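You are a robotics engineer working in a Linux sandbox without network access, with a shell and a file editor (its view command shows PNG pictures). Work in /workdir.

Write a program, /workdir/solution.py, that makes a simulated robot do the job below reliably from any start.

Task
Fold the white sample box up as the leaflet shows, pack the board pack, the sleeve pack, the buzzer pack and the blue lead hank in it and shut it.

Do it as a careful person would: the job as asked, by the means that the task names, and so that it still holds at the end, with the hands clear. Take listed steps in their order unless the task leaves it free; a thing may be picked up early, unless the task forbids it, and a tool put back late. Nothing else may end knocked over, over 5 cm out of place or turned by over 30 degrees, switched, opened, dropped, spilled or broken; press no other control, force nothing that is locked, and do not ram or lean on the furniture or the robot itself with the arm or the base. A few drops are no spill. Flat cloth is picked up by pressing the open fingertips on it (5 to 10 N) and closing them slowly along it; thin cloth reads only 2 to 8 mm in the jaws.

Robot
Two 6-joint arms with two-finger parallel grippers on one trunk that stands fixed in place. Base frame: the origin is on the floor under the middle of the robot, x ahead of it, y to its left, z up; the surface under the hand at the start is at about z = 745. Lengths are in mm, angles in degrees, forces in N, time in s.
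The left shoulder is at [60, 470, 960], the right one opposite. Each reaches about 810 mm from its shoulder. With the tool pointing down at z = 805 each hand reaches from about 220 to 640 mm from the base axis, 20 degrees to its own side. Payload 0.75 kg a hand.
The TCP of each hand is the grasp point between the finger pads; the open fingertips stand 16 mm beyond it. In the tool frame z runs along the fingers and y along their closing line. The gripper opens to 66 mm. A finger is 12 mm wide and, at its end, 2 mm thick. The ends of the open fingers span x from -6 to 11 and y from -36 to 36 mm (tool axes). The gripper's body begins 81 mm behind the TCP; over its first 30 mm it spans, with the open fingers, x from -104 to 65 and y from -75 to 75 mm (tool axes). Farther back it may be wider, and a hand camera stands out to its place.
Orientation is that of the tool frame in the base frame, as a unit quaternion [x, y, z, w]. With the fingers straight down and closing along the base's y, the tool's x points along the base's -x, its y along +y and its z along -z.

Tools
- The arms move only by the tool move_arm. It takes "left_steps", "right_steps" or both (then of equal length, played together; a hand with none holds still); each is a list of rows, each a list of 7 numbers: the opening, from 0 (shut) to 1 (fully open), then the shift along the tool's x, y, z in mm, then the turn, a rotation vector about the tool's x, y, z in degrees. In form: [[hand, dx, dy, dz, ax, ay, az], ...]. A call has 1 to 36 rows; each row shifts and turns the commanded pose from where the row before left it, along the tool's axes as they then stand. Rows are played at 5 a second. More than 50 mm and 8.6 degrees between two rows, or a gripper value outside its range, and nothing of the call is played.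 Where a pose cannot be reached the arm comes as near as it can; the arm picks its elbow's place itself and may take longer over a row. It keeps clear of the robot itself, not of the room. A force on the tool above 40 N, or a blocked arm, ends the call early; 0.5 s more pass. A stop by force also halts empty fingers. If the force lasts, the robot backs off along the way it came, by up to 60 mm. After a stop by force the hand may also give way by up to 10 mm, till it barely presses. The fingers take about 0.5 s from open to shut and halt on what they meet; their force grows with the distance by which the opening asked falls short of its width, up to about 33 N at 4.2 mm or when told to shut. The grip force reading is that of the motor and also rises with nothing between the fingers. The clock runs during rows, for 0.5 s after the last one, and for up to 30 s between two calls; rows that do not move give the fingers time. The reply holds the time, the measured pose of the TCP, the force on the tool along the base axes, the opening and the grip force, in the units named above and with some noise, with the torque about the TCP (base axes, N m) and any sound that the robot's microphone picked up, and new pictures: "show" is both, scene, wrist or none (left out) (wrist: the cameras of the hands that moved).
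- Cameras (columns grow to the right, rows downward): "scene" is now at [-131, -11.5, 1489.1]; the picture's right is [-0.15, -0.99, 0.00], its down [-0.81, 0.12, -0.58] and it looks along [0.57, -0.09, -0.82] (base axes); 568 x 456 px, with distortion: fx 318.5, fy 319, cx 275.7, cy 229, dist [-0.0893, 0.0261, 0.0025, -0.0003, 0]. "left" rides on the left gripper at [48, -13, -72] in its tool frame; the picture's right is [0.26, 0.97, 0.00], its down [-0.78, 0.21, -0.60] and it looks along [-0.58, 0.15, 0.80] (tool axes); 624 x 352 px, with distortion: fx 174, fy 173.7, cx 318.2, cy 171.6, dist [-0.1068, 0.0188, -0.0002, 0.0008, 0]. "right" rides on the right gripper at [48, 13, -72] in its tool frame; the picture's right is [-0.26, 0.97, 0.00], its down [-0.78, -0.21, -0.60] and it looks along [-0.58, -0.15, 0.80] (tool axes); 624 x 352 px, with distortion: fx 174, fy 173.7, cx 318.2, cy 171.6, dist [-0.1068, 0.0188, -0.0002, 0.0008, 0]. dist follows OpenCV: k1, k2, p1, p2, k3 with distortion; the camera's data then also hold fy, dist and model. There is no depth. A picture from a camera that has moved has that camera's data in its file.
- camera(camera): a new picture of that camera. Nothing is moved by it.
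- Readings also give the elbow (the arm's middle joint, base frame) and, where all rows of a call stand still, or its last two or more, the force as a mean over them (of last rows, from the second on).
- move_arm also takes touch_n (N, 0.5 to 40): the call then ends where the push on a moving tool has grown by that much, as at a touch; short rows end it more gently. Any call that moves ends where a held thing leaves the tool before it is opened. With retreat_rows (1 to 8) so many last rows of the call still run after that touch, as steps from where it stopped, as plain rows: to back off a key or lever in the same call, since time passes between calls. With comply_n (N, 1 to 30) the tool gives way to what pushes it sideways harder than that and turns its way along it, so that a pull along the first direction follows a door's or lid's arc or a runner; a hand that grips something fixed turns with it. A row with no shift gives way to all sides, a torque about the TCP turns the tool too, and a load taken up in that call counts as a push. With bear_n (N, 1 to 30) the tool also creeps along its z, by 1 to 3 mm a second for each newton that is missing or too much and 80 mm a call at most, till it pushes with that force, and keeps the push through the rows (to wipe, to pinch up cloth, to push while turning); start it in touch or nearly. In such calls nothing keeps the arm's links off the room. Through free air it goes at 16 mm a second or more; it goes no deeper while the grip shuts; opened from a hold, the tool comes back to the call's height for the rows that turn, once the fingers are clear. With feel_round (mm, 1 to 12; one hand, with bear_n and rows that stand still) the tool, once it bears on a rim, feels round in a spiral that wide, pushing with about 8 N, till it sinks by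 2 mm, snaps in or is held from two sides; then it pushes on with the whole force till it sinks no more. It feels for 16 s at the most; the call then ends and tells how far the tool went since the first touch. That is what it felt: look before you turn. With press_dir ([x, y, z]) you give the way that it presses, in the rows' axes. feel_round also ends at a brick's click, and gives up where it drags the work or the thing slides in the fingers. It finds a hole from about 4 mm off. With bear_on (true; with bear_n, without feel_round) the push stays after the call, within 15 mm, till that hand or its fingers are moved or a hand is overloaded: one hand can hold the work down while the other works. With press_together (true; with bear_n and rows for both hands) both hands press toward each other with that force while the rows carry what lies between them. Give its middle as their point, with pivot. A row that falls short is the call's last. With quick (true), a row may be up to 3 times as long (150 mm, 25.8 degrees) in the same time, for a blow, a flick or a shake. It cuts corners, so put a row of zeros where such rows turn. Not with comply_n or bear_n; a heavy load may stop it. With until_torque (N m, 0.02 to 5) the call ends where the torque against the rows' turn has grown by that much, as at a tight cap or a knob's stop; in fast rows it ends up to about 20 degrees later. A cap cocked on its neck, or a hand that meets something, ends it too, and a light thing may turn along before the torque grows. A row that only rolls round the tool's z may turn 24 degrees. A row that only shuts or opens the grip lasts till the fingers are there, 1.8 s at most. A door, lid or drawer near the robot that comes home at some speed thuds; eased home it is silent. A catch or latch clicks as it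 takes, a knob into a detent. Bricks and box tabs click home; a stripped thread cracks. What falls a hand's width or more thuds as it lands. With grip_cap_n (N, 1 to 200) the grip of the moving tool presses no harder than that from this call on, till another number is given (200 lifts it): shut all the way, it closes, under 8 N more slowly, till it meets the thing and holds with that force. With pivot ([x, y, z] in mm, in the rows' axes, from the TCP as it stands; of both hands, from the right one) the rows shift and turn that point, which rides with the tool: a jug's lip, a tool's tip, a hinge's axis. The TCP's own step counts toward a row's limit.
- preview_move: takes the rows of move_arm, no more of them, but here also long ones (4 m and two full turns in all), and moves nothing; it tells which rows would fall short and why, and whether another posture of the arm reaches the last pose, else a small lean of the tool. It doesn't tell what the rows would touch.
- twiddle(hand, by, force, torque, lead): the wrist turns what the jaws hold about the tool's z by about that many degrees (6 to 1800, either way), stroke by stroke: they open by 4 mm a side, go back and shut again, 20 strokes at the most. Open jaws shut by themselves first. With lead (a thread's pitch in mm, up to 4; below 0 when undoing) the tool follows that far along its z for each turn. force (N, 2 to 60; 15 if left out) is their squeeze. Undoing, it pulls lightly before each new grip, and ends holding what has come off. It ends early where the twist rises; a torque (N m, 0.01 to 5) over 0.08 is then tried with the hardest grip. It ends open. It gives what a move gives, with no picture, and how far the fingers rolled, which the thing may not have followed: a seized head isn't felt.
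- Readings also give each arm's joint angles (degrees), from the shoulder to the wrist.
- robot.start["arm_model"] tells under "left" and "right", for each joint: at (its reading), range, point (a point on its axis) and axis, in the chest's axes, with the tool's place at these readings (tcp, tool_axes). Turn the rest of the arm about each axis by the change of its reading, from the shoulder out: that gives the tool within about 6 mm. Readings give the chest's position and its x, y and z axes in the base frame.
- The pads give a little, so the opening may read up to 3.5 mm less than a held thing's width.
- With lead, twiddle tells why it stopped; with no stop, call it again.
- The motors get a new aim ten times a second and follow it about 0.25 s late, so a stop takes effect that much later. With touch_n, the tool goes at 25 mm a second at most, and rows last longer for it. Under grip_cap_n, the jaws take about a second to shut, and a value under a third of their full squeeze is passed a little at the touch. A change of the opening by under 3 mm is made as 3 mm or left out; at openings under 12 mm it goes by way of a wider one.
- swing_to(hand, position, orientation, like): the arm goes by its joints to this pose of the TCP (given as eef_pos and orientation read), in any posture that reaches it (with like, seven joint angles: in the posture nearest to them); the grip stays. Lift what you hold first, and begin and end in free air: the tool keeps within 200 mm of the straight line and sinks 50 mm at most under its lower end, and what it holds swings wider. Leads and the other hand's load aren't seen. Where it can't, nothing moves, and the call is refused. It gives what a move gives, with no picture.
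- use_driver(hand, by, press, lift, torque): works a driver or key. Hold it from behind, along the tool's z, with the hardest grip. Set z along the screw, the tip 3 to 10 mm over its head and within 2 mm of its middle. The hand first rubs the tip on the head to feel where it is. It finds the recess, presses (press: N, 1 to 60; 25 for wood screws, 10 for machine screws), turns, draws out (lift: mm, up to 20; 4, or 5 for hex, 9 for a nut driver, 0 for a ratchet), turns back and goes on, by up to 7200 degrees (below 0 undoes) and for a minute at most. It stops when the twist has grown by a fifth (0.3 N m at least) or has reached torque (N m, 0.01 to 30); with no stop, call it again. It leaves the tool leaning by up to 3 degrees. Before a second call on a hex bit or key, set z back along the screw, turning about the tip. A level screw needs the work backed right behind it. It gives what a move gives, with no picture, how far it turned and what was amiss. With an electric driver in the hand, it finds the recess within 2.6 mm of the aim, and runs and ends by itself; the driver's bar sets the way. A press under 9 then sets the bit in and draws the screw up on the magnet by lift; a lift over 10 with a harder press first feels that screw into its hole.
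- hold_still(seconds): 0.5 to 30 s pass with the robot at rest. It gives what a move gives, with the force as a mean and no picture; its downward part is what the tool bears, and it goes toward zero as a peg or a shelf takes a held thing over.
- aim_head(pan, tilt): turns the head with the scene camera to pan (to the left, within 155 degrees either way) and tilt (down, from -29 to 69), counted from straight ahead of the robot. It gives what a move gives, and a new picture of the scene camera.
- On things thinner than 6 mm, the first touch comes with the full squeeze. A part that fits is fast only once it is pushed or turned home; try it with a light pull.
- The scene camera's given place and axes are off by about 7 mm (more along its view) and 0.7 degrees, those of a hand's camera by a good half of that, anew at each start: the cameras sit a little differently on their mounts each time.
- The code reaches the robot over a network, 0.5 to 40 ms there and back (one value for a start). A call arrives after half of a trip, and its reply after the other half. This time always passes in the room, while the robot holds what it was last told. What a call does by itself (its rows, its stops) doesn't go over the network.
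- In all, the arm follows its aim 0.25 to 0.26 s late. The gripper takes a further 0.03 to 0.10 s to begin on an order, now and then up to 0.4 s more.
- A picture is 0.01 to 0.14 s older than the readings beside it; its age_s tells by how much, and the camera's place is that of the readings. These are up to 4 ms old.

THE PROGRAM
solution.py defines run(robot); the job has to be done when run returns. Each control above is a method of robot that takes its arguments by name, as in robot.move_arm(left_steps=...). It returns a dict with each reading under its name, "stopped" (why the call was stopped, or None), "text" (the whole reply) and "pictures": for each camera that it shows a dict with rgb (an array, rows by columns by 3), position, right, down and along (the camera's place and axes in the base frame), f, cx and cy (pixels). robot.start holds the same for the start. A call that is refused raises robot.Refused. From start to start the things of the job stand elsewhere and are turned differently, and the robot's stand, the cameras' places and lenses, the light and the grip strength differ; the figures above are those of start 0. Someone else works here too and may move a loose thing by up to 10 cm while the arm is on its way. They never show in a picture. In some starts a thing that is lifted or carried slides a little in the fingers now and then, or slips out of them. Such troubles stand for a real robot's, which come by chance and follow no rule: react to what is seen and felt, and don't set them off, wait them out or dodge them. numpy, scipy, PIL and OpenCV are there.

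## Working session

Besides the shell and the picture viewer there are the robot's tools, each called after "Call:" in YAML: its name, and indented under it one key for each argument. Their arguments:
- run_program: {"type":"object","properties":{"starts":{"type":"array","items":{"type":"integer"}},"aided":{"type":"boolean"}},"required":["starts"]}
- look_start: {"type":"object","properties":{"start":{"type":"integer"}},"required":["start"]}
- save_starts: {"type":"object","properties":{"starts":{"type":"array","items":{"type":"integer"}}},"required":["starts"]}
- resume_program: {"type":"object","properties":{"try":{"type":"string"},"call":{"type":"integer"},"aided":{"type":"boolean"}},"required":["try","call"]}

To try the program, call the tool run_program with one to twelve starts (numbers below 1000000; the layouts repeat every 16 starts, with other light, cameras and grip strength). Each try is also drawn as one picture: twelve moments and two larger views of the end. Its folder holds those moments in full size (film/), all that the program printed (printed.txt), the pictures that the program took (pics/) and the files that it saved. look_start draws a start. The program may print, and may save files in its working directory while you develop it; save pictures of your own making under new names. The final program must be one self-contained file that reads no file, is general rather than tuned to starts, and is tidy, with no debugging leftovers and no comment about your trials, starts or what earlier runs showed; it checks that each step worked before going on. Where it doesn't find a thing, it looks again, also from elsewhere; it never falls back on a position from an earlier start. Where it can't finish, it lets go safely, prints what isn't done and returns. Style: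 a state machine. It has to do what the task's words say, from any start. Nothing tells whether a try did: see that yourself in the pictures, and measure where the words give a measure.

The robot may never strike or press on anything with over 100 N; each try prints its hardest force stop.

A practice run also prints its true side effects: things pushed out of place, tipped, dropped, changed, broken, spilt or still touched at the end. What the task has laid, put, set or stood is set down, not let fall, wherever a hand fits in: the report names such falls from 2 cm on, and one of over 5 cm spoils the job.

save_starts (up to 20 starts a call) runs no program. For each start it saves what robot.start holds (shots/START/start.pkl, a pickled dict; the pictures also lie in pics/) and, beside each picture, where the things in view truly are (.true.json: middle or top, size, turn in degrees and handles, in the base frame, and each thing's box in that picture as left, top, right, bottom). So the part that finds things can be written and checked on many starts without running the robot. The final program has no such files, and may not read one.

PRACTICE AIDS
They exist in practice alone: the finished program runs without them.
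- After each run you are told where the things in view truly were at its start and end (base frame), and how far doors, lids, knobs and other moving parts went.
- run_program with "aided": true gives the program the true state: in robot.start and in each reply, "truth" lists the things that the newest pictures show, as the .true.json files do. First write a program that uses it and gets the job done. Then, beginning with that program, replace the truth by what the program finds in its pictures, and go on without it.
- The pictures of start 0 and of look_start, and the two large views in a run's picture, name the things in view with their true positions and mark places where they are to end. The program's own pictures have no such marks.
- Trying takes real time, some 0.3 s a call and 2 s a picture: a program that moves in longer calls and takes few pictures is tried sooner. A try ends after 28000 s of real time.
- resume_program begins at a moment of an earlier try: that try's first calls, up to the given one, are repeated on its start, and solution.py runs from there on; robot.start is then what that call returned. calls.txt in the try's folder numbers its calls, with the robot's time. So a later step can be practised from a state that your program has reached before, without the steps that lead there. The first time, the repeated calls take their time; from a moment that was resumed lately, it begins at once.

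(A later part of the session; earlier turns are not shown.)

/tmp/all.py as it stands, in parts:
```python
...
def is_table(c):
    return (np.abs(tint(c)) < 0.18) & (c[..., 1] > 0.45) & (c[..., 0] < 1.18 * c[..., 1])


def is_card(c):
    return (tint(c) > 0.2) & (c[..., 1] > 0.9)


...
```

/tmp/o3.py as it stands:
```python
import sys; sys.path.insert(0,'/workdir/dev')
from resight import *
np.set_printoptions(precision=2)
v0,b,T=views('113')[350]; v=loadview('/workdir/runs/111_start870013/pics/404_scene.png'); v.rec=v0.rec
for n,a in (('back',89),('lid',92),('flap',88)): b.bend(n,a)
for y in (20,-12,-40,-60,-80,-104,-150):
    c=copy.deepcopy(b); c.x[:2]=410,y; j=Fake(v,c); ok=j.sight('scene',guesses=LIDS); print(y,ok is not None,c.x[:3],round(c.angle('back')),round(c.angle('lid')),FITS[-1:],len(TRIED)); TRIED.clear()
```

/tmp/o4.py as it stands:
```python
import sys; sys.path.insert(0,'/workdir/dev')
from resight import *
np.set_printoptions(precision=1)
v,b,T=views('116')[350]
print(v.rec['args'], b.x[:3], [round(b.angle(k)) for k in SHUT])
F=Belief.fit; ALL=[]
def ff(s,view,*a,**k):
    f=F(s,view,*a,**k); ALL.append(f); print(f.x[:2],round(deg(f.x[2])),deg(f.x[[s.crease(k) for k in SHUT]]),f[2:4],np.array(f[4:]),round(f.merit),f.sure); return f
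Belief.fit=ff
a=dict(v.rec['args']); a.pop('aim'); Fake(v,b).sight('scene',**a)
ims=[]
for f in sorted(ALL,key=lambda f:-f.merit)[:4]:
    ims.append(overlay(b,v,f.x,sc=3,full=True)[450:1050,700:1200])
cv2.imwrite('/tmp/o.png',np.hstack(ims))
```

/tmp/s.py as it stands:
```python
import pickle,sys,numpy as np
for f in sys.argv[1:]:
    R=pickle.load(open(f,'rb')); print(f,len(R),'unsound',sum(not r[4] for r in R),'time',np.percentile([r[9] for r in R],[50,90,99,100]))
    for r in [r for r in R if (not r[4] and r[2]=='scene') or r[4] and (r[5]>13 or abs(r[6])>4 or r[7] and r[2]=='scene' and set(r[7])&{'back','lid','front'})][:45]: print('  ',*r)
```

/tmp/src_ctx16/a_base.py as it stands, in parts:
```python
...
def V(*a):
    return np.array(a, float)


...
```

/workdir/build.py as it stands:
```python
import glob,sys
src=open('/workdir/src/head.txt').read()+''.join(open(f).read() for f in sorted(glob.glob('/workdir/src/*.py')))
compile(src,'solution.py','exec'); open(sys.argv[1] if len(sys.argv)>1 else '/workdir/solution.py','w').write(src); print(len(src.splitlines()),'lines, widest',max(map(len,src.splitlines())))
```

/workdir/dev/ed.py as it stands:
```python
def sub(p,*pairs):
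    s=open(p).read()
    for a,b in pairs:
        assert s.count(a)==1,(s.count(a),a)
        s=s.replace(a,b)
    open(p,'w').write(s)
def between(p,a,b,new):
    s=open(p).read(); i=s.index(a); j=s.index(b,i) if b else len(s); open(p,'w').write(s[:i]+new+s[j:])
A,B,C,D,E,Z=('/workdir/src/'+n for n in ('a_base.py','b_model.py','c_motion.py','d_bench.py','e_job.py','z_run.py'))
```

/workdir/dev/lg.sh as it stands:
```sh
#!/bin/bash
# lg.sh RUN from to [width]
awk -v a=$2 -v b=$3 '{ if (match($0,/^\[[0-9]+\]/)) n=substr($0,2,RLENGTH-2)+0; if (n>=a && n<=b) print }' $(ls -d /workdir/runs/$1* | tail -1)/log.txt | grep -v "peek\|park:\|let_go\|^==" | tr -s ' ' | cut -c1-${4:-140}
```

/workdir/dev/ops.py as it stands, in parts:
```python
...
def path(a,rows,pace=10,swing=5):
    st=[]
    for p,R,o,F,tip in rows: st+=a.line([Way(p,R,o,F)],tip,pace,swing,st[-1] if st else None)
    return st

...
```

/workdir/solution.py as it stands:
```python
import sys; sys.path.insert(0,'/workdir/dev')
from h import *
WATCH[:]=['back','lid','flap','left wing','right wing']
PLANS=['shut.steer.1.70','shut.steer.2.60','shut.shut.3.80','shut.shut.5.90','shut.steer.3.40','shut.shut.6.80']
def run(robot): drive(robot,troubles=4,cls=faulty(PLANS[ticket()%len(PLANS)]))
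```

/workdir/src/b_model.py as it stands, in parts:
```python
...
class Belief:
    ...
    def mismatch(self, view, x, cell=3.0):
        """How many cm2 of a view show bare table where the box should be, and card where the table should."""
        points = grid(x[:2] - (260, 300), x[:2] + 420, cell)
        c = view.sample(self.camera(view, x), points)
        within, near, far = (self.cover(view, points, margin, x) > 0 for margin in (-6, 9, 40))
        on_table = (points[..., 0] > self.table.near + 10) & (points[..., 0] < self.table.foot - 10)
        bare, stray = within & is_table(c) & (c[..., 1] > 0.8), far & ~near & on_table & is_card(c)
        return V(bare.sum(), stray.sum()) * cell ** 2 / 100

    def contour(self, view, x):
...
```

View /tmp/o.png

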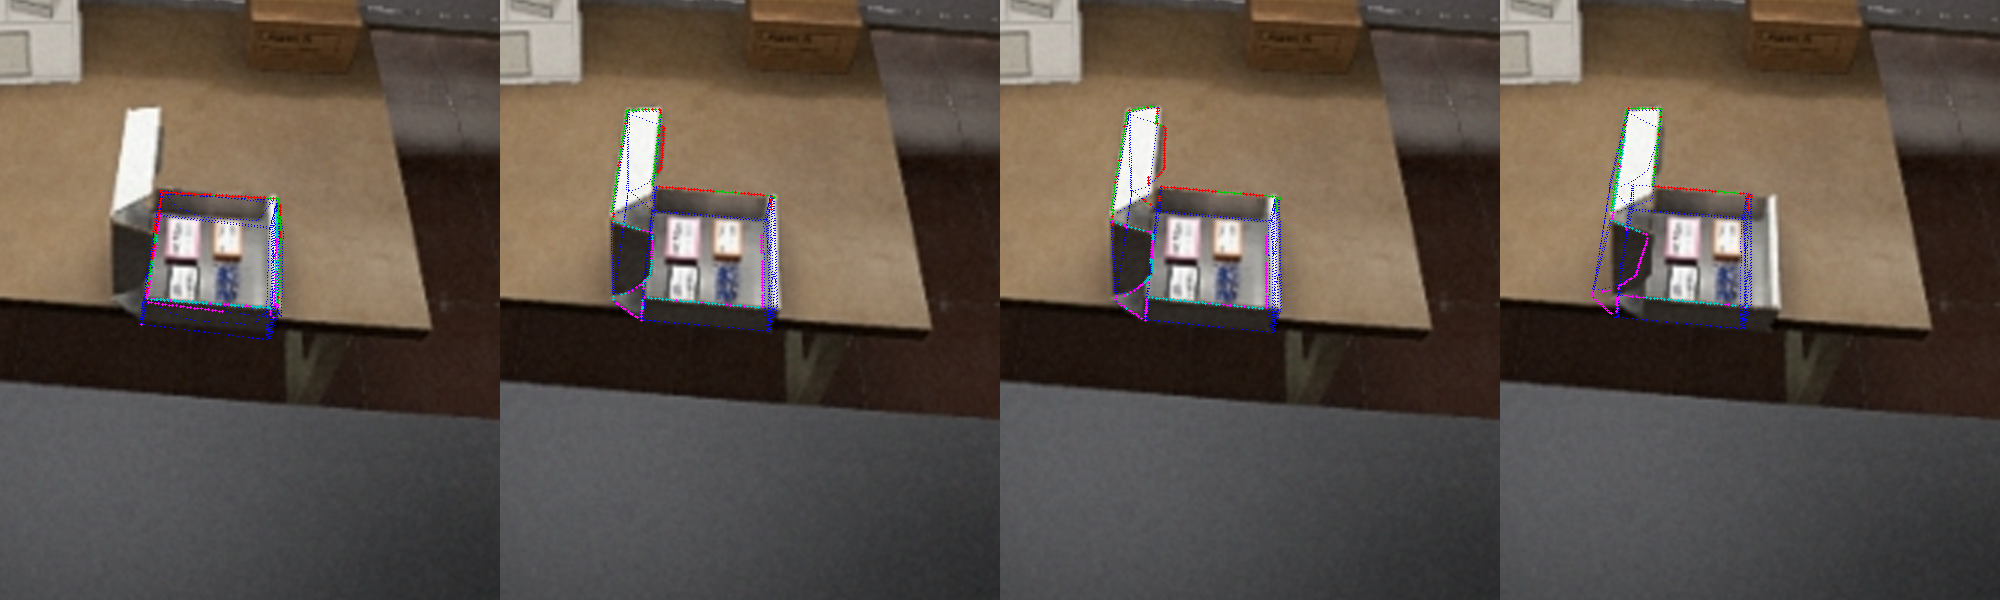

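```bash
cd /workdir && python3 - <<'EOF'
import sys; sys.path.insert(0,'/workdir/dev')
from ed import *
sub(B,("""        bare, stray = within & is_table(c) & (c[..., 1] > 0.8), far & ~near & on_table & is_card(c)
        return V(bare.sum(), stray.sum()) * cell ** 2 / 100
""","""        bare, card = within & is_table(c) & (c[..., 1] > 0.8), ~near & on_table & is_card(c)
        patches = cv2.connectedComponents(card.astype(np.uint8))[1]
        return V(bare.sum(), np.isin(patches, patches[card & far]).sum()) * cell ** 2 / 100
"""))
EOF
python3 /tmp/o4.py | awk '$NF=="True" || $(NF-1)>40'; python3 /tmp/o3.py
(python3 dev/resight.py /tmp/r1.pkl 0 109 095 112 115 116) & (python3 dev/resight.py /tmp/r2.pkl 2 091_start1 115 116) ; wait; python3 /tmp/s.py /tmp/r1.pkl /tmp/r2.pkl
```

```text
{'aim': (5, 52), 'moved': 12, 'guesses': [{}, {'back': 89, 'lid': 92, 'flap': 88}, {'back': 35, 'lid': 25, 'flap': 55}, {'back': 47, 'lid': 42, 'flap': 65}, {'back': 62, 'lid': 50, 'flap': 65}, {'back': 85, 'lid': 70, 'flap': 75}]} [400.8 -14.7  -0. ] [90, 66, 53]
[400.7 -24.2] -1 [55.1 43.1 61.1] (110, 11) [ 9.8 34.6] 49 False
[400.8 -17.4] -1 [57.9 42.  60.6] (132, 9) [17.2 41.6] 60 False
[399.6 -53.2] -1 [47.2 41.8 58.8] (124, 9) [7.3 0. ] 103 True
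[400.2 -69.4] -1 [45.7 37.3 63.6] (125, 30) [35.  0.] 45 False
[400.3 -47.7] -1 [49.7 40.9 67.5] (136, 4) [7.5 0. ] 123 True
20 False [410.    20.    -0.02] 89 92 [] 18
-12 True [410.52 -99.82  -0.  ] 45 41 [(144, 2)] 18
-40 True [410.52 -99.82  -0.  ] 45 41 [(144, 2)] 18
-60 True [412.55 -99.71   0.  ] 45 41 [(145, 3)] 18
-80 True [412.55 -99.71   0.  ] 45 41 [(145, 3)] 18
-104 True [ 410.45 -100.04   -0.  ] 45 41 [(141, 2)] 6
-150 True [410.97 -98.72   0.  ] 46 41 [(147, 4)] 18
/tmp/r1.pkl 439 unsound 2 time [0.5   1.6   4.124 6.2  ]
   109_start30000 4 scene calibrate True 17.7 0.2 {} 3 2.5 (251, 4)
   109_start41201 2 scene survey True 18.9 -0.6 {} 3 1.2 (235, 6)
   109_start41201 4 scene calibrate True 15.2 -0.5 {} 1 0.3 (247, 4)
   109_start680010 2 scene survey True 17.3 0.7 {} 3 1.6 (308, 5)
   109_start680010 4 scene calibrate True 19.9 0.8 {} 3 2.0 (295, 5)
   095_start330012 2 scene survey True 18.2 0.6 {} 3 2.1 (303, 7)
   095_start41201 2 scene survey True 18.9 -0.6 {} 3 3.1 (239, 6)
   095_start41201 4 scene calibrate True 15.2 -0.5 {} 1 1.2 (241, 5)
   095_start86006 2 scene survey True 15.5 0.4 {} 3 1.7 (313, 3)
   095_start86006 4 scene calibrate True 14.3 0.5 {} 1 0.4 (318, 3)
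   112_start870013 2 scene survey True 14.1 0.2 {} 3 1.2 (286, 4)
   112_start870013 4 scene calibrate True 14.5 0.2 {} 3 1.5 (278, 6)
   116_start870013 352 scene bring True 8.7 -0.2 {'lid': 38, 'flap': 13} 3 1.0 (130, 4)
   116_start870013 355 scene hold_front True 9.9 1.9 {'back': 53, 'lid': 39} 3 1.0 (87, 1)
   116_start870013 359 scene bring True 4.6 0.6 {'back': 55, 'lid': 40} 3 1.0 (67, 12)
   116_start870013 363 scene shut True 5.0 0.1 {'back': 57} 3 1.0 (129, 7)
   116_start870013 365 scene shut True 5.5 0.2 {'back': 57, 'lid': 37} 3 1.0 (130, 7)
/tmp/r2.pkl 42 unsound 0 time [ 7.7   10.49  11.967 12.5  ]
```

Call:
resume_program:
  try: "091_start97208"
  call: 314
  aided: true

```text
start 97208: the program ran to its end; ended at 870 s after 39 calls; force stops 0; side effects: none; picture: runs/117_start97208/film.png
truly, at the start (base frame, mm): white sample box middle [457.0, 167.0, 746.0], turned -14.0 degrees; board pack middle [540.0, -96.0, 755.0], turned 174.0 degrees; white sample box inside top [458.0, 168.0, 748.0], turned -14.0 degrees; sleeve pack middle [389.0, -183.0, 754.0], turned -146.0 degrees; buzzer pack middle [385.0, -70.0, 754.0], turned 26.0 degrees; blue lead hank middle [543.0, -192.0, 755.0], turned 62.0 degrees; white sample box left side middle [348.0, 194.0, 746.0], turned to 0.0 degrees (shut 90.0, open 0.0); white sample box left front ear middle [323.0, 93.0, 746.0], turned to -0.0 degrees (shut 90.0, open 0.0); white sample box front wall middle [431.0, 65.0, 746.0], turned to -0.0 degrees (shut 90.0, open 0.0); white sample box left back ear middle [375.0, 295.0, 746.0], turned to 0.0 degrees (shut 90.0, open 0.0); white sample box inner wall middle [417.0, 10.0, 746.0], turned to -0.0 degrees (shut 90.0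, open 0.0); white sample box wall top middle [424.0, 37.0, 746.0], turned to -0.0 degrees (shut 90.0, open 0.0); white sample box back wall middle [483.0, 268.0, 746.0], turned to -0.0 degrees (shut 90.0, open 0.0); white sample box right side middle [566.0, 139.0, 746.0], turned to 0.0 degrees (shut 90.0, open 0.0); white sample box right front ear middle [540.0, 37.0, 746.0], turned to -0.0 degrees (shut 90.0, open 0.0); white sample box right back ear middle [592.0, 240.0, 746.0], turned to 0.0 degrees (shut 90.0, open 0.0)
truly, at the end (base frame, mm): white sample box inside top [378.0, -16.0, 748.0], turned -1.0 degrees; white sample box wall top middle [376.0, -93.0, 798.0], turned to 90.1 degrees (shut 90.0, open 0.0); white sample box front wall middle [376.0, -97.0, 772.0], turned to 89.4 degrees (shut 90.0, open 0.0); white sample box inner wall middle [376.0, -90.0, 772.0], turned to 89.1 degrees (shut 90.0, open 0.0); white sample box lid flap middle [376.0, -85.0, 772.0], turned to 85.5 degrees (shut 90.0, open 0.0)
truly, parts that move: white sample box left side turns from 90 (shut) to 0 (open) degrees: 0 at the start, 0 to 153.8 on the way, 89.6 at the end; white sample box left front ear turns from 90 (shut) to 0 (open) degrees: -0 at the start, -55.8 to 142.2 on the way, 89.6 at the end; white sample box front wall turns from 90 (shut) to 0 (open) degrees: -0 at the start, -2.7 to 90 on the way, 89.4 at the end; white sample box left back ear turns from 90 (shut) to 0 (open) degrees: 0 at the start, -55.8 to 144.6 on the way, 89.4 at the end; white sample box inner wall turns from 90 (shut) to 0 (open) degrees: -0 at the start, -0 to 111.2 on the way, 89.1 at the end; white sample box wall top turns from 90 (shut) to 0 (open) degrees: -0 at the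 start, -0.2 to 90.3 on the way, 90.1 at the end; white sample box back wall turns from 90 (shut) to 0 (open) degrees: -0 at the start, -0.7 to 90.5 on the way, 87.6 at the end; white sample box right side turns from 90 (shut) to 0 (open) degrees: 0 at the start, 0 to 152.2 on the way, 90 at the end
plan shut.shut.3.80
TROUBLE in shut call 320: FAULT shut.3 [1823, 867]
ended at finished t 870 calls 353 real 52
```

Call:
resume_program:
  try: "091_start97208"
  call: 314
  aided: true

```text
start 97208: the program ran to its end; ended at 877 s after 41 calls; force stops 0; side effects: none; picture: runs/118_start97208/film.png
truly, at the start (base frame, mm): white sample box middle [457.0, 167.0, 746.0], turned -14.0 degrees; board pack middle [540.0, -96.0, 755.0], turned 174.0 degrees; white sample box inside top [458.0, 168.0, 748.0], turned -14.0 degrees; sleeve pack middle [389.0, -183.0, 754.0], turned -146.0 degrees; buzzer pack middle [385.0, -70.0, 754.0], turned 26.0 degrees; blue lead hank middle [543.0, -192.0, 755.0], turned 62.0 degrees; white sample box left side middle [348.0, 194.0, 746.0], turned to 0.0 degrees (shut 90.0, open 0.0); white sample box left front ear middle [323.0, 93.0, 746.0], turned to -0.0 degrees (shut 90.0, open 0.0); white sample box front wall middle [431.0, 65.0, 746.0], turned to -0.0 degrees (shut 90.0, open 0.0); white sample box left back ear middle [375.0, 295.0, 746.0], turned to 0.0 degrees (shut 90.0, open 0.0); white sample box inner wall middle [417.0, 10.0, 746.0], turned to -0.0 degrees (shut 90.0, open 0.0); white sample box wall top middle [424.0, 37.0, 746.0], turned to -0.0 degrees (shut 90.0, open 0.0); white sample box back wall middle [483.0, 268.0, 746.0], turned to -0.0 degrees (shut 90.0, open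 0.0); white sample box right side middle [566.0, 139.0, 746.0], turned to 0.0 degrees (shut 90.0, open 0.0); white sample box right front ear middle [540.0, 37.0, 746.0], turned to -0.0 degrees (shut 90.0, open 0.0); white sample box right back ear middle [592.0, 240.0, 746.0], turned to 0.0 degrees (shut 90.0, open 0.0)
truly, at the end (base frame, mm): white sample box inside top [378.0, -16.0, 748.0], turned -1.0 degrees; white sample box wall top middle [376.0, -94.0, 798.0], turned to 89.8 degrees (shut 90.0, open 0.0); white sample box front wall middle [376.0, -97.0, 772.0], turned to 89.4 degrees (shut 90.0, open 0.0); white sample box inner wall middle [376.0, -90.0, 772.0], turned to 89.4 degrees (shut 90.0, open 0.0); white sample box lid flap middle [376.0, -85.0, 773.0], turned to 85.9 degrees (shut 90.0, open 0.0); white sample box back wall middle [379.0, 63.0, 772.0], turned to 87.6 degrees (shut 90.0, open 0.0)
truly, parts that move: white sample box left side turns from 90 (shut) to 0 (open) degrees: 0 at the start, 0 to 89.6 on the way, 89.6 at the end; white sample box left front ear turns from 90 (shut) to 0 (open) degrees: -0 at the start, -0 to 89.6 on the way, 89.6 at the end; white sample box front wall turns from 90 (shut) to 0 (open) degrees: -0 at the start, -0 to 90.5 on the way, 89.4 at the end; white sample box left back ear turns from 90 (shut) to 0 (open) degrees: 0 at the start, 0 to 90.1 on the way, 89.4 at the end; white sample box inner wall turns from 90 (shut) to 0 (open) degrees: -0 at the start, -0 to 89.4 on the way, 89.4 at the end; white sample box wall top turns from 90 (shut) to 0 (open) degrees: -0 at the start, -0 to 90.3 on the way, 89.8 at the end; white sample box back wall turns from 90 (shut) to 0 (open) degrees: -0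 at the start, -0 to 90.5 on the way, 87.6 at the end; white sample box right side turns from 90 (shut) to 0 (open) degrees: 0 at the start, 0 to 90 on the way, 90 at the end
plan shut.shut.5.90
TROUBLE in shut call 322: FAULT shut.5 [1827, 864]
ended at finished t 877 calls 355 real 71
```

Call:
resume_program:
  try: "091_start97208"
  call: 314
  aided: true

```text
start 97208: the program ran to its end; ended at 892 s after 47 calls; force stops 0; side effects: none; picture: runs/119_start97208/film.png
truly, at the start (base frame, mm): white sample box middle [457.0, 167.0, 746.0], turned -14.0 degrees; board pack middle [540.0, -96.0, 755.0], turned 174.0 degrees; white sample box inside top [458.0, 168.0, 748.0], turned -14.0 degrees; sleeve pack middle [389.0, -183.0, 754.0], turned -146.0 degrees; buzzer pack middle [385.0, -70.0, 754.0], turned 26.0 degrees; blue lead hank middle [543.0, -192.0, 755.0], turned 62.0 degrees; white sample box left side middle [348.0, 194.0, 746.0], turned to 0.0 degrees (shut 90.0, open 0.0); white sample box left front ear middle [323.0, 93.0, 746.0], turned to -0.0 degrees (shut 90.0, open 0.0); white sample box front wall middle [431.0, 65.0, 746.0], turned to -0.0 degrees (shut 90.0, open 0.0); white sample box left back ear middle [375.0, 295.0, 746.0], turned to 0.0 degrees (shut 90.0, open 0.0); white sample box inner wall middle [417.0, 10.0, 746.0], turned to -0.0 degrees (shut 90.0, open 0.0); white sample box wall top middle [424.0, 37.0, 746.0], turned to -0.0 degrees (shut 90.0, open 0.0); white sample box back wall middle [483.0, 268.0, 746.0], turned to -0.0 degrees (shut 90.0, open 0.0); white sample box right side middle [566.0, 139.0, 746.0], turned to 0.0 degrees (shut 90.0, open 0.0); white sample box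 right front ear middle [540.0, 37.0, 746.0], turned to -0.0 degrees (shut 90.0, open 0.0); white sample box right back ear middle [592.0, 240.0, 746.0], turned to 0.0 degrees (shut 90.0, open 0.0)
truly, at the end (base frame, mm): white sample box inside top [380.0, -18.0, 748.0], turned -1.0 degrees; white sample box wall top middle [378.0, -95.0, 798.0], turned to 90.1 degrees (shut 90.0, open 0.0); white sample box front wall middle [378.0, -99.0, 772.0], turned to 89.4 degrees (shut 90.0, open 0.0); white sample box inner wall middle [378.0, -92.0, 772.0], turned to 89.1 degrees (shut 90.0, open 0.0); white sample box back wall middle [381.0, 61.0, 772.0], turned to 87.6 degrees (shut 90.0, open 0.0)
truly, parts that move: white sample box left side turns from 90 (shut) to 0 (open) degrees: 0 at the start, 0 to 89.6 on the way, 89.6 at the end; white sample box left front ear turns from 90 (shut) to 0 (open) degrees: -0 at the start, -0 to 89.6 on the way, 89.6 at the end; white sample box front wall turns from 90 (shut) to 0 (open) degrees: -0 at the start, -0 to 89.5 on the way, 89.4 at the end; white sample box left back ear turns from 90 (shut) to 0 (open) degrees: 0 at the start, 0 to 90.1 on the way, 89.4 at the end; white sample box inner wall turns from 90 (shut) to 0 (open) degrees: -0 at the start, -0 to 89.1 on the way, 89.1 at the end; white sample box wall top turns from 90 (shut) to 0 (open) degrees: -0 at the start, -0 to 90.3 on the way, 90.1 at the end; white sample box back wall turns from 90 (shut) to 0 (open) degrees: -0 at the start, -0 to 90.5 on the way, 87.6 at the end; white sample box right side turns from 90 (shut) to 0 (open) degrees: 0 at the start, 0 to 90 on the way, 90 at the end
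plan shut.steer.3.40
TROUBLE in shut call 328: FAULT steer.3 [1842, 1551]
ended at finished t 892 calls 361 real 74
```

Call:
resume_program:
  try: "091_start97208"
  call: 314
  aided: true

```text
start 97208: the program ran to its end; ended at 879 s after 42 calls; force stops 0; side effects: none; picture: runs/120_start97208/film.png
truly, at the start (base frame, mm): white sample box middle [457.0, 167.0, 746.0], turned -14.0 degrees; board pack middle [540.0, -96.0, 755.0], turned 174.0 degrees; white sample box inside top [458.0, 168.0, 748.0], turned -14.0 degrees; sleeve pack middle [389.0, -183.0, 754.0], turned -146.0 degrees; buzzer pack middle [385.0, -70.0, 754.0], turned 26.0 degrees; blue lead hank middle [543.0, -192.0, 755.0], turned 62.0 degrees; white sample box left side middle [348.0, 194.0, 746.0], turned to 0.0 degrees (shut 90.0, open 0.0); white sample box left front ear middle [323.0, 93.0, 746.0], turned to -0.0 degrees (shut 90.0, open 0.0); white sample box front wall middle [431.0, 65.0, 746.0], turned to -0.0 degrees (shut 90.0, open 0.0); white sample box left back ear middle [375.0, 295.0, 746.0], turned to 0.0 degrees (shut 90.0, open 0.0); white sample box inner wall middle [417.0, 10.0, 746.0], turned to -0.0 degrees (shut 90.0, open 0.0); white sample box wall top middle [424.0, 37.0, 746.0], turned to -0.0 degrees (shut 90.0, open 0.0); white sample box back wall middle [483.0, 268.0, 746.0], turned to -0.0 degrees (shut 90.0, open 0.0); white sample box right side middle [566.0, 139.0, 746.0], turned to 0.0 degrees (shut 90.0, open 0.0); white sample box right front ear middle [540.0, 37.0, 746.0], turned to -0.0 degrees (shut 90.0, open 0.0); white sample box right back ear middle [592.0, 240.0, 746.0], turned to 0.0 degrees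 (shut 90.0, open 0.0)
truly, at the end (base frame, mm): white sample box inside top [378.0, -16.0, 748.0], turned -1.0 degrees; white sample box wall top middle [377.0, -94.0, 798.0], turned to 89.8 degrees (shut 90.0, open 0.0); white sample box front wall middle [377.0, -97.0, 772.0], turned to 89.4 degrees (shut 90.0, open 0.0); white sample box inner wall middle [377.0, -90.0, 772.0], turned to 89.4 degrees (shut 90.0, open 0.0); white sample box lid flap middle [377.0, -85.0, 771.0], turned to 85.4 degrees (shut 90.0, open 0.0); white sample box back wall middle [380.0, 62.0, 772.0], turned to 87.7 degrees (shut 90.0, open 0.0)
truly, parts that move: white sample box left side turns from 90 (shut) to 0 (open) degrees: 0 at the start, 0 to 89.6 on the way, 89.6 at the end; white sample box left front ear turns from 90 (shut) to 0 (open) degrees: -0 at the start, -0 to 89.6 on the way, 89.6 at the end; white sample box front wall turns from 90 (shut) to 0 (open) degrees: -0 at the start, -0 to 90.5 on the way, 89.4 at the end; white sample box left back ear turns from 90 (shut) to 0 (open) degrees: 0 at the start, 0 to 90 on the way, 89.4 at the end; white sample box inner wall turns from 90 (shut) to 0 (open) degrees: -0 at the start, -0 to 89.4 on the way, 89.4 at the end; white sample box wall top turns from 90 (shut) to 0 (open) degrees: -0 at the start, -0 to 90.3 on the way, 89.8 at the end; white sample box back wall turns from 90 (shut) to 0 (open) degrees: -0 at the start, -0 to 90.5 on the way, 87.7 at the end; white sample box right side turns from 90 (shut) to 0 (open) degrees: 0 at the start, 0 to 90 on the way, 90 at the end
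plan shut.shut.6.80
TROUBLE in shut call 323: FAULT shut.6 [1831, 864]
ended at finished t 879 calls 356 real 56
```

```bash
cd /workdir && for r in 117 118 119 120; do dev/lg.sh $r 315 400 120 | grep "step:\|inspect:\|TROUBLE"; done; python3 build.py && python3 -m pyflakes solution.py 2>/dev/null; cp solution.py dev/built_ctx17a.py; rm -rf /tmp/src_ctx17; cp -r src /tmp/src_ctx17
```

```text
TROUBLE in shut call 320: FAULT shut.3 [1823, 867]
[330] step:1891 SEE scene (242, 3) [376.2 -12.3 -1.7] err [-0.8 -2.3 -0.2] bw=31/33 lid=28/28 flap=53/56 rbe=88/88 rfe=8
[352] inspect:1855 SEE scene (186, 0) [374.3 -19.8 -1.8] err [-3.7 -2.8 -0.3] bw=84/88 lid=96/94 flap=88/86 rbe=88/90 rf
TROUBLE in shut call 322: FAULT shut.5 [1827, 864]
[332] step:1891 SEE scene (171, 3) [377.6 -13.1 -1.3] err [-0.4 -2.4 0.2] bw=43/46 lid=34/31 flap=53/55 rbe=88/88 rfe=87
[354] inspect:1855 SEE scene (158, 0) [374. -20.7 -1.1] err [-3.3 -3.4 0. ] bw=83/88 lid=97/94 flap=88/86 rbe=88/90 rfe=
TROUBLE in shut call 328: FAULT steer.3 [1842, 1551]
[338] step:1891 SEE scene (175, 8) [376.7 -19.6 -0.5] err [-1.3 9.4 0.2] bw=96/86 lid=72/81 flap=73/93 rbe=88/89 rfe=87/
[360] inspect:1855 SEE scene (191, 0) [377.4 -21.7 -1.1] err [-2.3 -2.7 -0.1] bw=84/88 lid=97/94 flap=89/86 rbe=88/89 rf
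TROUBLE in shut call 323: FAULT shut.6 [1831, 864]
[333] step:1891 SEE scene (149, 4) [377.4 -12.4 -1. ] err [-0.6 -2.4 -0.3] bw=45/48 lid=39/37 flap=53/56 rbe=88/88 rfe=8
[355] inspect:1855 SEE scene (178, 0) [374.6 -20.9 -1.3] err [-3.4 -2.9 -0.5] bw=83/88 lid=97/94 flap=88/85 rbe=88/90 rf
1910 lines, widest 120
```

Call:
run_program:
  starts: [940002,870013]
  aided: false

```text
start 940002: the program ran to its end; ended at 881 s after 345 calls; force stops 0; side effects: none; picture: runs/121_start940002/film.png
truly, at the start (base frame, mm): white sample box middle [463.0, 227.0, 746.0], turned 8.0 degrees; board pack middle [607.0, -44.0, 755.0], turned -72.0 degrees; white sample box inside top [463.0, 229.0, 748.0], turned 8.0 degrees; sleeve pack middle [318.0, -6.0, 754.0], turned -167.0 degrees; buzzer pack middle [394.0, -221.0, 754.0], turned 146.0 degrees; blue lead hank middle [426.0, -139.0, 755.0], turned -144.0 degrees; white sample box left side middle [352.0, 211.0, 746.0], turned to 0.0 degrees (shut 90.0, open 0.0); white sample box left front ear middle [366.0, 107.0, 746.0], turned to -0.0 degrees (shut 90.0, open 0.0); white sample box left back ear middle [338.0, 315.0, 746.0], turned to 0.0 degrees (shut 90.0, open 0.0); white sample box front wall middle [477.0, 123.0, 746.0], turned to -0.0 degrees (shut 90.0, open 0.0); white sample box wall top middle [481.0, 94.0, 746.0], turned to -0.0 degrees (shut 90.0, open 0.0); white sample box inner wall middle [485.0, 66.0, 746.0], turned to -0.0 degrees (shut 90.0, open 0.0); white sample box back wall middle [448.0, 331.0, 746.0], turned to -0.0 degrees (shut 90.0, open 0.0); white sample box left lid wing middle [334.0, 418.0, 746.0], turned to 0.0 degrees (shut 90.0, open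 0.0); white sample box right side middle [574.0, 242.0, 746.0], turned to 0.0 degrees (shut 90.0, open 0.0); white sample box right front ear middle [588.0, 138.0, 746.0], turned to -0.0 degrees (shut 90.0, open 0.0)
truly, at the end (base frame, mm): white sample box middle [378.0, -24.0, 746.0], turned 0.0 degrees; board pack middle [410.0, 7.0, 758.0], turned 0.0 degrees; white sample box inside top [378.0, -23.0, 748.0], turned 0.0 degrees; sleeve pack middle [340.0, 5.0, 757.0], turned 179.0 degrees; buzzer pack middle [416.0, -51.0, 757.0], turned -179.0 degrees; blue lead hank middle [345.0, -50.0, 758.0], turned 180.0 degrees; white sample box wall top middle [378.0, -101.0, 797.0], turned to 91.0 degrees (shut 90.0, open 0.0); white sample box left front ear middle [321.0, -100.0, 772.0], turned to 89.6 degrees (shut 90.0, open 0.0); white sample box front wall middle [378.0, -104.0, 772.0], turned to 89.4 degrees (shut 90.0, open 0.0); white sample box inner wall middle [378.0, -97.0, 772.0], turned to 88.2 degrees (shut 90.0, open 0.0); white sample box left back ear middle [320.0, 52.0, 772.0], turned to 89.5 degrees (shut 90.0, open 0.0); white sample box back wall middle [378.0, 56.0, 772.0], turned to 87.7 degrees (shut 90.0, open 0.0)
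truly, parts that move: white sample box left side turns from 90 (shut) to 0 (open) degrees: 0 at the start, 0 to 155.2 on the way, 89.8 at the end; white sample box left front ear turns from 90 (shut) to 0 (open) degrees: -0 at the start, -60 to 141.6 on the way, 89.6 at the end; white sample box left back ear turns from 90 (shut) to 0 (open) degrees: 0 at the start, -60 to 144.2 on the way, 89.5 at the end; white sample box front wall turns from 90 (shut) to 0 (open) degrees: -0 at the start, -2.7 to 90.4 on the way, 89.4 at the end; white sample box wall top turns from 90 (shut) to 0 (open) degrees: -0 at the start, -0.2 to 91.4 on the way, 91 at the end; white sample box inner wall turns from 90 (shut) to 0 (open) degrees: -0 at the start, -0.1 to 112.3 on the way, 88.2 at the end; white sample box back wall turns from 90 (shut) to 0 (open) degrees: -0 at the start, -1.2 to 90.5 on the way, 87.7 at the end; white sample box left lid wing turns from 90 (shut) to 0 (open) degrees: 0 at the start, 0 to 157.8 on the way, 91.4 at the end

start 870013: the program ran to its end; ended at 879 s after 343 calls; force stops 0; side effects: none; picture: runs/121_start870013/film.png
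truly, at the start (base frame, mm): white sample box middle [486.0, 340.0, 746.0], turned 13.0 degrees; board pack middle [460.0, -228.0, 755.0], turned 62.0 degrees; white sample box inside top [486.0, 341.0, 748.0], turned 13.0 degrees; sleeve pack middle [437.0, 85.0, 754.0], turned 168.0 degrees; buzzer pack middle [609.0, -79.0, 754.0], turned 88.0 degrees; blue lead hank middle [470.0, -88.0, 755.0], turned -127.0 degrees; white sample box left side middle [377.0, 314.0, 746.0], turned to 0.0 degrees (shut 90.0, open 0.0); white sample box left front ear middle [401.0, 212.0, 746.0], turned to -0.0 degrees (shut 90.0, open 0.0); white sample box front wall middle [510.0, 238.0, 746.0], turned to -0.0 degrees (shut 90.0, open 0.0); white sample box wall top middle [517.0, 210.0, 746.0], turned to -0.0 degrees (shut 90.0, open 0.0); white sample box left back ear middle [353.0, 416.0, 746.0], turned to 0.0 degrees (shut 90.0, open 0.0); white sample box inner wall middle [523.0, 182.0, 746.0], turned to -0.0 degrees (shut 90.0, open 0.0); white sample box back wall middle [462.0, 442.0, 746.0], turned to -0.0 degrees (shut 90.0, open 0.0); white sample box right side middle [595.0, 366.0, 746.0], turned to -0.0 degrees (shut 90.0, open 0.0); white sample box right front ear middle [619.0, 263.0, 746.0], turned to -0.0 degrees (shut 90.0, open 0.0); white sample box right back ear middle [571.0, 467.0, 746.0], turned to 0.0 degrees (shut 90.0, open 0.0)
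truly, at the end (base frame, mm): white sample box middle [408.0, -27.0, 746.0], turned -1.0 degrees; board pack middle [440.0, 5.0, 758.0], turned -1.0 degrees; white sample box inside top [409.0, -26.0, 748.0], turned -1.0 degrees; sleeve pack middle [369.0, 1.0, 757.0], turned 179.0 degrees; buzzer pack middle [446.0, -53.0, 757.0], turned 179.0 degrees; white sample box wall top middle [407.0, -103.0, 797.0], turned to 90.8 degrees (shut 90.0, open 0.0); white sample box left front ear middle [350.0, -102.0, 772.0], turned to 89.6 degrees (shut 90.0, open 0.0); white sample box front wall middle [407.0, -107.0, 772.0], turned to 89.4 degrees (shut 90.0, open 0.0); white sample box inner wall middle [407.0, -100.0, 772.0], turned to 88.4 degrees (shut 90.0, open 0.0); white sample box left back ear middle [352.0, 50.0, 772.0], turned to 89.5 degrees (shut 90.0, open 0.0); white sample box back wall middle [410.0, 53.0, 772.0], turned to 87.7 degrees (shut 90.0, open 0.0)
truly, parts that move: white sample box left side turns from 90 (shut) to 0 (open) degrees: 0 at the start, 0 to 152.8 on the way, 89.7 at the end; white sample box left front ear turns from 90 (shut) to 0 (open) degrees: -0 at the start, -46.4 to 141.6 on the way, 89.6 at the end; white sample box front wall turns from 90 (shut) to 0 (open) degrees: -0 at the start, -1.9 to 90.3 on the way, 89.4 at the end; white sample box wall top turns from 90 (shut) to 0 (open) degrees: -0 at the start, -0.2 to 91.8 on the way, 90.8 at the end; white sample box left back ear turns from 90 (shut) to 0 (open) degrees: 0 at the start, -46.9 to 144 on the way, 89.5 at the end; white sample box inner wall turns from 90 (shut) to 0 (open) degrees: -0 at the start, -0 to 111.1 on the way, 88.4 at the end; white sample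 box back wall turns from 90 (shut) to 0 (open) degrees: -0 at the start, -0.8 to 90.5 on the way, 87.7 at the end; white sample box right side turns from 90 (shut) to 0 (open) degrees: -0 at the start, -0 to 152 on the way, 89.9 at the end
```

```bash
cd /workdir && cat dev/ends.py; python3 dev/ends.py 121; cat runs/121_*/printed.txt
```

```text
"""ends.py RUN: for each start, the last open-box scene picture and the final one, cropped."""
import sys, glob, re, cv2, numpy as np
run = sys.argv[1]
tiles = []
for d in sorted(glob.glob(f'/workdir/runs/{run}_*')):
    sc = sorted(glob.glob(d + '/pics/*_scene.png'))
    pair = []
    for f in (sc[-3], sc[-1]):
        im = cv2.imread(f)
        im = im[195:365, 190:400]
        pair.append(cv2.resize(im, None, fx=1.25, fy=1.25, interpolation=cv2.INTER_CUBIC))
    t = np.hstack(pair)
    cv2.putText(t, d.split('start')[-1], (4, 16), 0, 0.55, (0, 0, 255), 2)
    tiles.append(t)
while len(tiles) % 3: tiles.append(np.zeros_like(tiles[0]))
cv2.imwrite('/tmp/e.png', np.vstack([np.hstack(tiles[i:i + 3]) for i in range(0, len(tiles), 3)]))
```

View /tmp/e.png

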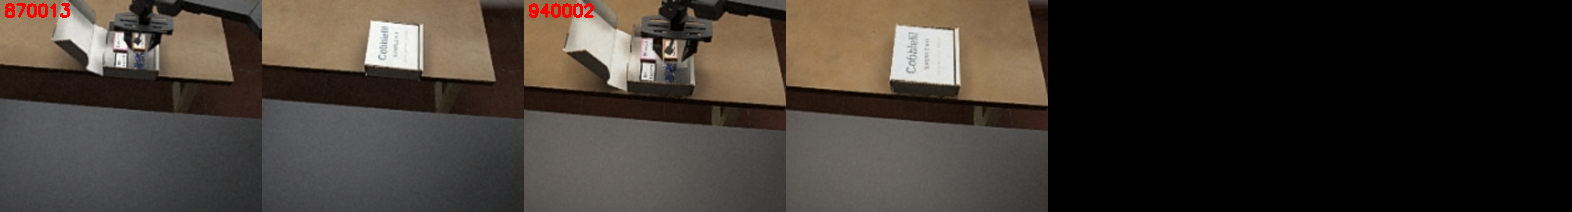

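Call:
run_program:
  starts: [961200,962401,963602,964803,966004,967205,968406,969607,970808,972009,973210,974411]
  aided: false

```text
start 961200: the program ran to its end; ended at 848 s after 329 calls; force stops 0; side effects: none; picture: runs/122_start961200/film.png
truly, at the start (base frame, mm): white sample box middle [323.0, 157.0, 746.0], turned -15.0 degrees; board pack middle [537.0, -38.0, 755.0], turned 11.0 degrees; white sample box inside top [324.0, 158.0, 748.0], turned -15.0 degrees; sleeve pack middle [432.0, -53.0, 754.0], turned 56.0 degrees; buzzer pack middle [495.0, -153.0, 754.0], turned -14.0 degrees; blue lead hank middle [323.0, -251.0, 755.0], turned 108.0 degrees; white sample box right side middle [431.0, 127.0, 746.0], turned to 0.0 degrees (shut 90.0, open 0.0); white sample box back wall middle [351.0, 258.0, 746.0], turned to -0.0 degrees (shut 90.0, open 0.0); white sample box right back ear middle [459.0, 228.0, 746.0], turned to 0.0 degrees (shut 90.0, open 0.0); white sample box front wall middle [295.0, 56.0, 746.0], turned to -0.0 degrees (shut 90.0, open 0.0); white sample box right front ear middle [403.0, 26.0, 746.0], turned to -0.0 degrees (shut 90.0, open 0.0); white sample box left side middle [215.0, 187.0, 746.0], turned to -0.0 degrees (shut 90.0, open 0.0); white sample box wall top middle [288.0, 28.0, 746.0], turned to -0.0 degrees (shut 90.0, open 0.0); white sample box left back ear middle [243.0, 287.0, 746.0], turned to 0.0 degrees (shut 90.0, open 0.0); white sample box lid middle [377.0, 354.0, 746.0], turned to 0.0 degrees (shut 90.0, open 0.0); white sample box right lid wing middle [476.0, 330.0, 746.0], turned to 0.0 degrees (shut 90.0, open 0.0)
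truly, at the end (base frame, mm): white sample box middle [374.0, -24.0, 746.0], turned -1.0 degrees; board pack middle [407.0, 10.0, 758.0], turned 0.0 degrees; white sample box inside top [374.0, -22.0, 748.0], turned -1.0 degrees; sleeve pack middle [339.0, 10.0, 757.0], turned -2.0 degrees; blue lead hank middle [342.0, -48.0, 758.0], turned -180.0 degrees; white sample box wall top middle [373.0, -100.0, 798.0], turned to 89.2 degrees (shut 90.0, open 0.0); white sample box left front ear middle [315.0, -98.0, 772.0], turned to 89.6 degrees (shut 90.0, open 0.0); white sample box front wall middle [373.0, -103.0, 772.0], turned to 89.4 degrees (shut 90.0, open 0.0); white sample box inner wall middle [373.0, -96.0, 772.0], turned to 90.0 degrees (shut 90.0, open 0.0); white sample box left back ear middle [317.0, 53.0, 772.0], turned to 89.5 degrees (shut 90.0, open 0.0); white sample box back wall middle [375.0, 57.0, 772.0], turned to 87.7 degrees (shut 90.0, open 0.0); leaflet middle [676.0, 252.0, 878.0], turned -100.0 degrees
truly, parts that move: white sample box right side turns from 90 (shut) to 0 (open) degrees: 0 at the start, 0 to 151.7 on the way, 90 at the end; white sample box back wall turns from 90 (shut) to 0 (open) degrees: -0 at the start, -0.9 to 90.5 on the way, 87.7 at the end; white sample box right back ear turns from 90 (shut) to 0 (open) degrees: 0 at the start, -48.2 to 147.8 on the way, 89.5 at the end; white sample box front wall turns from 90 (shut) to 0 (open) degrees: -0 at the start, -2.5 to 90 on the way, 89.4 at the end; white sample box right front ear turns from 90 (shut) to 0 (open) degrees: -0 at the start, -48.2 to 148 on the way, 89.6 at the end; white sample box left side turns from 90 (shut) to 0 (open) degrees: -0 at the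 start, -0 to 155.7 on the way, 89.5 at the end; white sample box wall top turns from 90 (shut) to 0 (open) degrees: -0 at the start, -0.2 to 89.6 on the way, 89.2 at the end; white sample box left back ear turns from 90 (shut) to 0 (open) degrees: 0 at the start, -62.1 to 144.1 on the way, 89.5 at the end

start 962401: the program ran to its end; ended at 884 s after 350 calls; force stops 0; side effects: none; picture: runs/122_start962401/film.png
truly, at the start (base frame, mm): white sample box middle [377.0, 215.0, 746.0], turned 32.0 degrees; board pack middle [427.0, -55.0, 755.0], turned -7.0 degrees; white sample box inside top [376.0, 216.0, 748.0], turned 32.0 degrees; sleeve pack middle [313.0, -139.0, 754.0], turned -118.0 degrees; buzzer pack middle [570.0, 3.0, 754.0], turned 9.0 degrees; blue lead hank middle [410.0, -147.0, 755.0], turned 127.0 degrees; white sample box left front ear middle [337.0, 67.0, 746.0], turned to -0.0 degrees (shut 90.0, open 0.0); white sample box left side middle [282.0, 156.0, 746.0], turned to 0.0 degrees (shut 90.0, open 0.0); white sample box inner wall middle [463.0, 77.0, 746.0], turned to -0.0 degrees (shut 90.0, open 0.0); white sample box front wall middle [432.0, 126.0, 746.0], turned to -0.0 degrees (shut 90.0, open 0.0); white sample box left back ear middle [227.0, 245.0, 746.0], turned to 0.0 degrees (shut 90.0, open 0.0); white sample box wall top middle [448.0, 101.0, 746.0], turned to -0.0 degrees (shut 90.0, open 0.0); white sample box back wall middle [322.0, 304.0, 746.0], turned to -0.0 degrees (shut 90.0, open 0.0); white sample box right side middle [473.0, 274.0, 746.0], turned to -0.0 degrees (shut 90.0, open 0.0); white sample box right front ear middle [528.0, 185.0, 746.0], turned to -0.0 degrees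 (shut 90.0, open 0.0); white sample box left lid wing middle [182.0, 338.0, 746.0], turned to 0.0 degrees (shut 90.0, open 0.0)
truly, at the end (base frame, mm): white sample box middle [378.0, -23.0, 746.0], turned -1.0 degrees; board pack middle [410.0, 4.0, 758.0], turned 0.0 degrees; white sample box inside top [378.0, -21.0, 748.0], turned -1.0 degrees; sleeve pack middle [342.0, 9.0, 757.0], turned 179.0 degrees; buzzer pack middle [417.0, -52.0, 757.0], turned 0.0 degrees; blue lead hank middle [345.0, -49.0, 758.0], turned 180.0 degrees; white sample box wall top middle [377.0, -99.0, 798.0], turned to 89.5 degrees (shut 90.0, open 0.0); white sample box left front ear middle [320.0, -98.0, 772.0], turned to 89.6 degrees (shut 90.0, open 0.0); white sample box front wall middle [377.0, -102.0, 772.0], turned to 89.4 degrees (shut 90.0, open 0.0); white sample box inner wall middle [377.0, -95.0, 772.0], turned to 89.7 degrees (shut 90.0, open 0.0); white sample box left back ear middle [321.0, 54.0, 772.0], turned to 89.5 degrees (shut 90.0, open 0.0); white sample box back wall middle [379.0, 57.0, 772.0], turned to 87.7 degrees (shut 90.0, open 0.0)
truly, parts that move: white sample box left front ear turns from 90 (shut) to 0 (open) degrees: -0 at the start, -54.4 to 142.2 on the way, 89.6 at the end; white sample box left side turns from 90 (shut) to 0 (open) degrees: 0 at the start, 0 to 153.5 on the way, 89.6 at the end; white sample box inner wall turns from 90 (shut) to 0 (open) degrees: -0 at the start, -0 to 111.7 on the way, 89.7 at the end; white sample box front wall turns from 90 (shut) to 0 (open) degrees: -0 at the start, -2.4 to 90.1 on the way, 89.4 at the end; white sample box left back ear turns from 90 (shut) to 0 (open) degrees: 0 at the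 start, -54.4 to 143.6 on the way, 89.5 at the end; white sample box wall top turns from 90 (shut) to 0 (open) degrees: -0 at the start, -0.2 to 89.8 on the way, 89.5 at the end; white sample box back wall turns from 90 (shut) to 0 (open) degrees: -0 at the start, -1.2 to 90.5 on the way, 87.7 at the end; white sample box right side turns from 90 (shut) to 0 (open) degrees: -0 at the start, -0 to 149.1 on the way, 90.2 at the end

start 963602: the program ran to its end; ended at 888 s after 349 calls; force stops 0; side effects: none; picture: runs/122_start963602/film.png
truly, at the start (base frame, mm): white sample box middle [463.0, 227.0, 746.0], turned 8.0 degrees; board pack middle [607.0, -44.0, 755.0], turned -72.0 degrees; white sample box inside top [463.0, 229.0, 748.0], turned 8.0 degrees; sleeve pack middle [318.0, -6.0, 754.0], turned -167.0 degrees; buzzer pack middle [394.0, -221.0, 754.0], turned 146.0 degrees; blue lead hank middle [426.0, -139.0, 755.0], turned -144.0 degrees; white sample box left front ear middle [366.0, 107.0, 746.0], turned to -0.0 degrees (shut 90.0, open 0.0); white sample box left side middle [352.0, 211.0, 746.0], turned to 0.0 degrees (shut 90.0, open 0.0); white sample box inner wall middle [485.0, 66.0, 746.0], turned to -0.0 degrees (shut 90.0, open 0.0); white sample box wall top middle [481.0, 94.0, 746.0], turned to -0.0 degrees (shut 90.0, open 0.0); white sample box front wall middle [477.0, 123.0, 746.0], turned to -0.0 degrees (shut 90.0, open 0.0); white sample box left back ear middle [338.0, 315.0, 746.0], turned to 0.0 degrees (shut 90.0, open 0.0); white sample box back wall middle [448.0, 331.0, 746.0], turned to -0.0 degrees (shut 90.0, open 0.0); white sample box right front ear middle [588.0, 138.0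, 746.0], turned to -0.0 degrees (shut 90.0, open 0.0); white sample box right side middle [574.0, 242.0, 746.0], turned to 0.0 degrees (shut 90.0, open 0.0); white sample box left lid wing middle [334.0, 418.0, 746.0], turned to 0.0 degrees (shut 90.0, open 0.0)
truly, at the end (base frame, mm): white sample box middle [375.0, -22.0, 746.0], turned 0.0 degrees; board pack middle [408.0, 9.0, 758.0], turned 0.0 degrees; white sample box inside top [375.0, -21.0, 748.0], turned 0.0 degrees; sleeve pack middle [338.0, 9.0, 757.0], turned -180.0 degrees; buzzer pack middle [411.0, -48.0, 757.0], turned -179.0 degrees; blue lead hank middle [340.0, -46.0, 758.0], turned 180.0 degrees; white sample box wall top middle [374.0, -99.0, 797.0], turned to 90.7 degrees (shut 90.0, open 0.0); white sample box left front ear middle [317.0, -98.0, 772.0], turned to 89.6 degrees (shut 90.0, open 0.0); white sample box front wall middle [374.0, -102.0, 772.0], turned to 89.4 degrees (shut 90.0, open 0.0); white sample box inner wall middle [374.0, -95.0, 772.0], turned to 88.5 degrees (shut 90.0, open 0.0); white sample box left back ear middle [317.0, 54.0, 772.0], turned to 89.5 degrees (shut 90.0, open 0.0); white sample box back wall middle [375.0, 58.0, 772.0], turned to 87.6 degrees (shut 90.0, open 0.0)
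truly, parts that move: white sample box left front ear turns from 90 (shut) to 0 (open) degrees: -0 at the start, -62.5 to 142.7 on the way, 89.6 at the end; white sample box left side turns from 90 (shut) to 0 (open) degrees: 0 at the start, 0 to 155.9 on the way, 90 at the end; white sample box inner wall turns from 90 (shut) to 0 (open) degrees: -0 at the start, -0.1 to 110.2 on the way, 88.5 at the end; white sample box wall top turns from 90 (shut) to 0 (open) degrees: -0 at the start, -0.2 to 91.1 on the way, 90.7 at the end; white sample box front wall turns from 90 (shut) to 0 (open) degrees: -0 at the start, -2.9 to 90.4 on the way, 89.4 at the end; white sample box left back ear turns from 90 (shut) to 0 (open) degrees: 0 at the start, -62.5 to 145 on the way, 89.5 at the end; white sample box back wall turns from 90 (shut) to 0 (open) degrees: -0 at the start, -0.8 to 90.5 on the way, 87.6 at the end; white sample box right front ear turns from 90 (shut) to 0 (open) degrees: -0 at the start, -48.5 to 147.8 on the way, 89.6 at the end

start 964803: the program ran to its end; ended at 819 s after 314 calls; force stops 0; side effects: none; picture: runs/122_start964803/film.png
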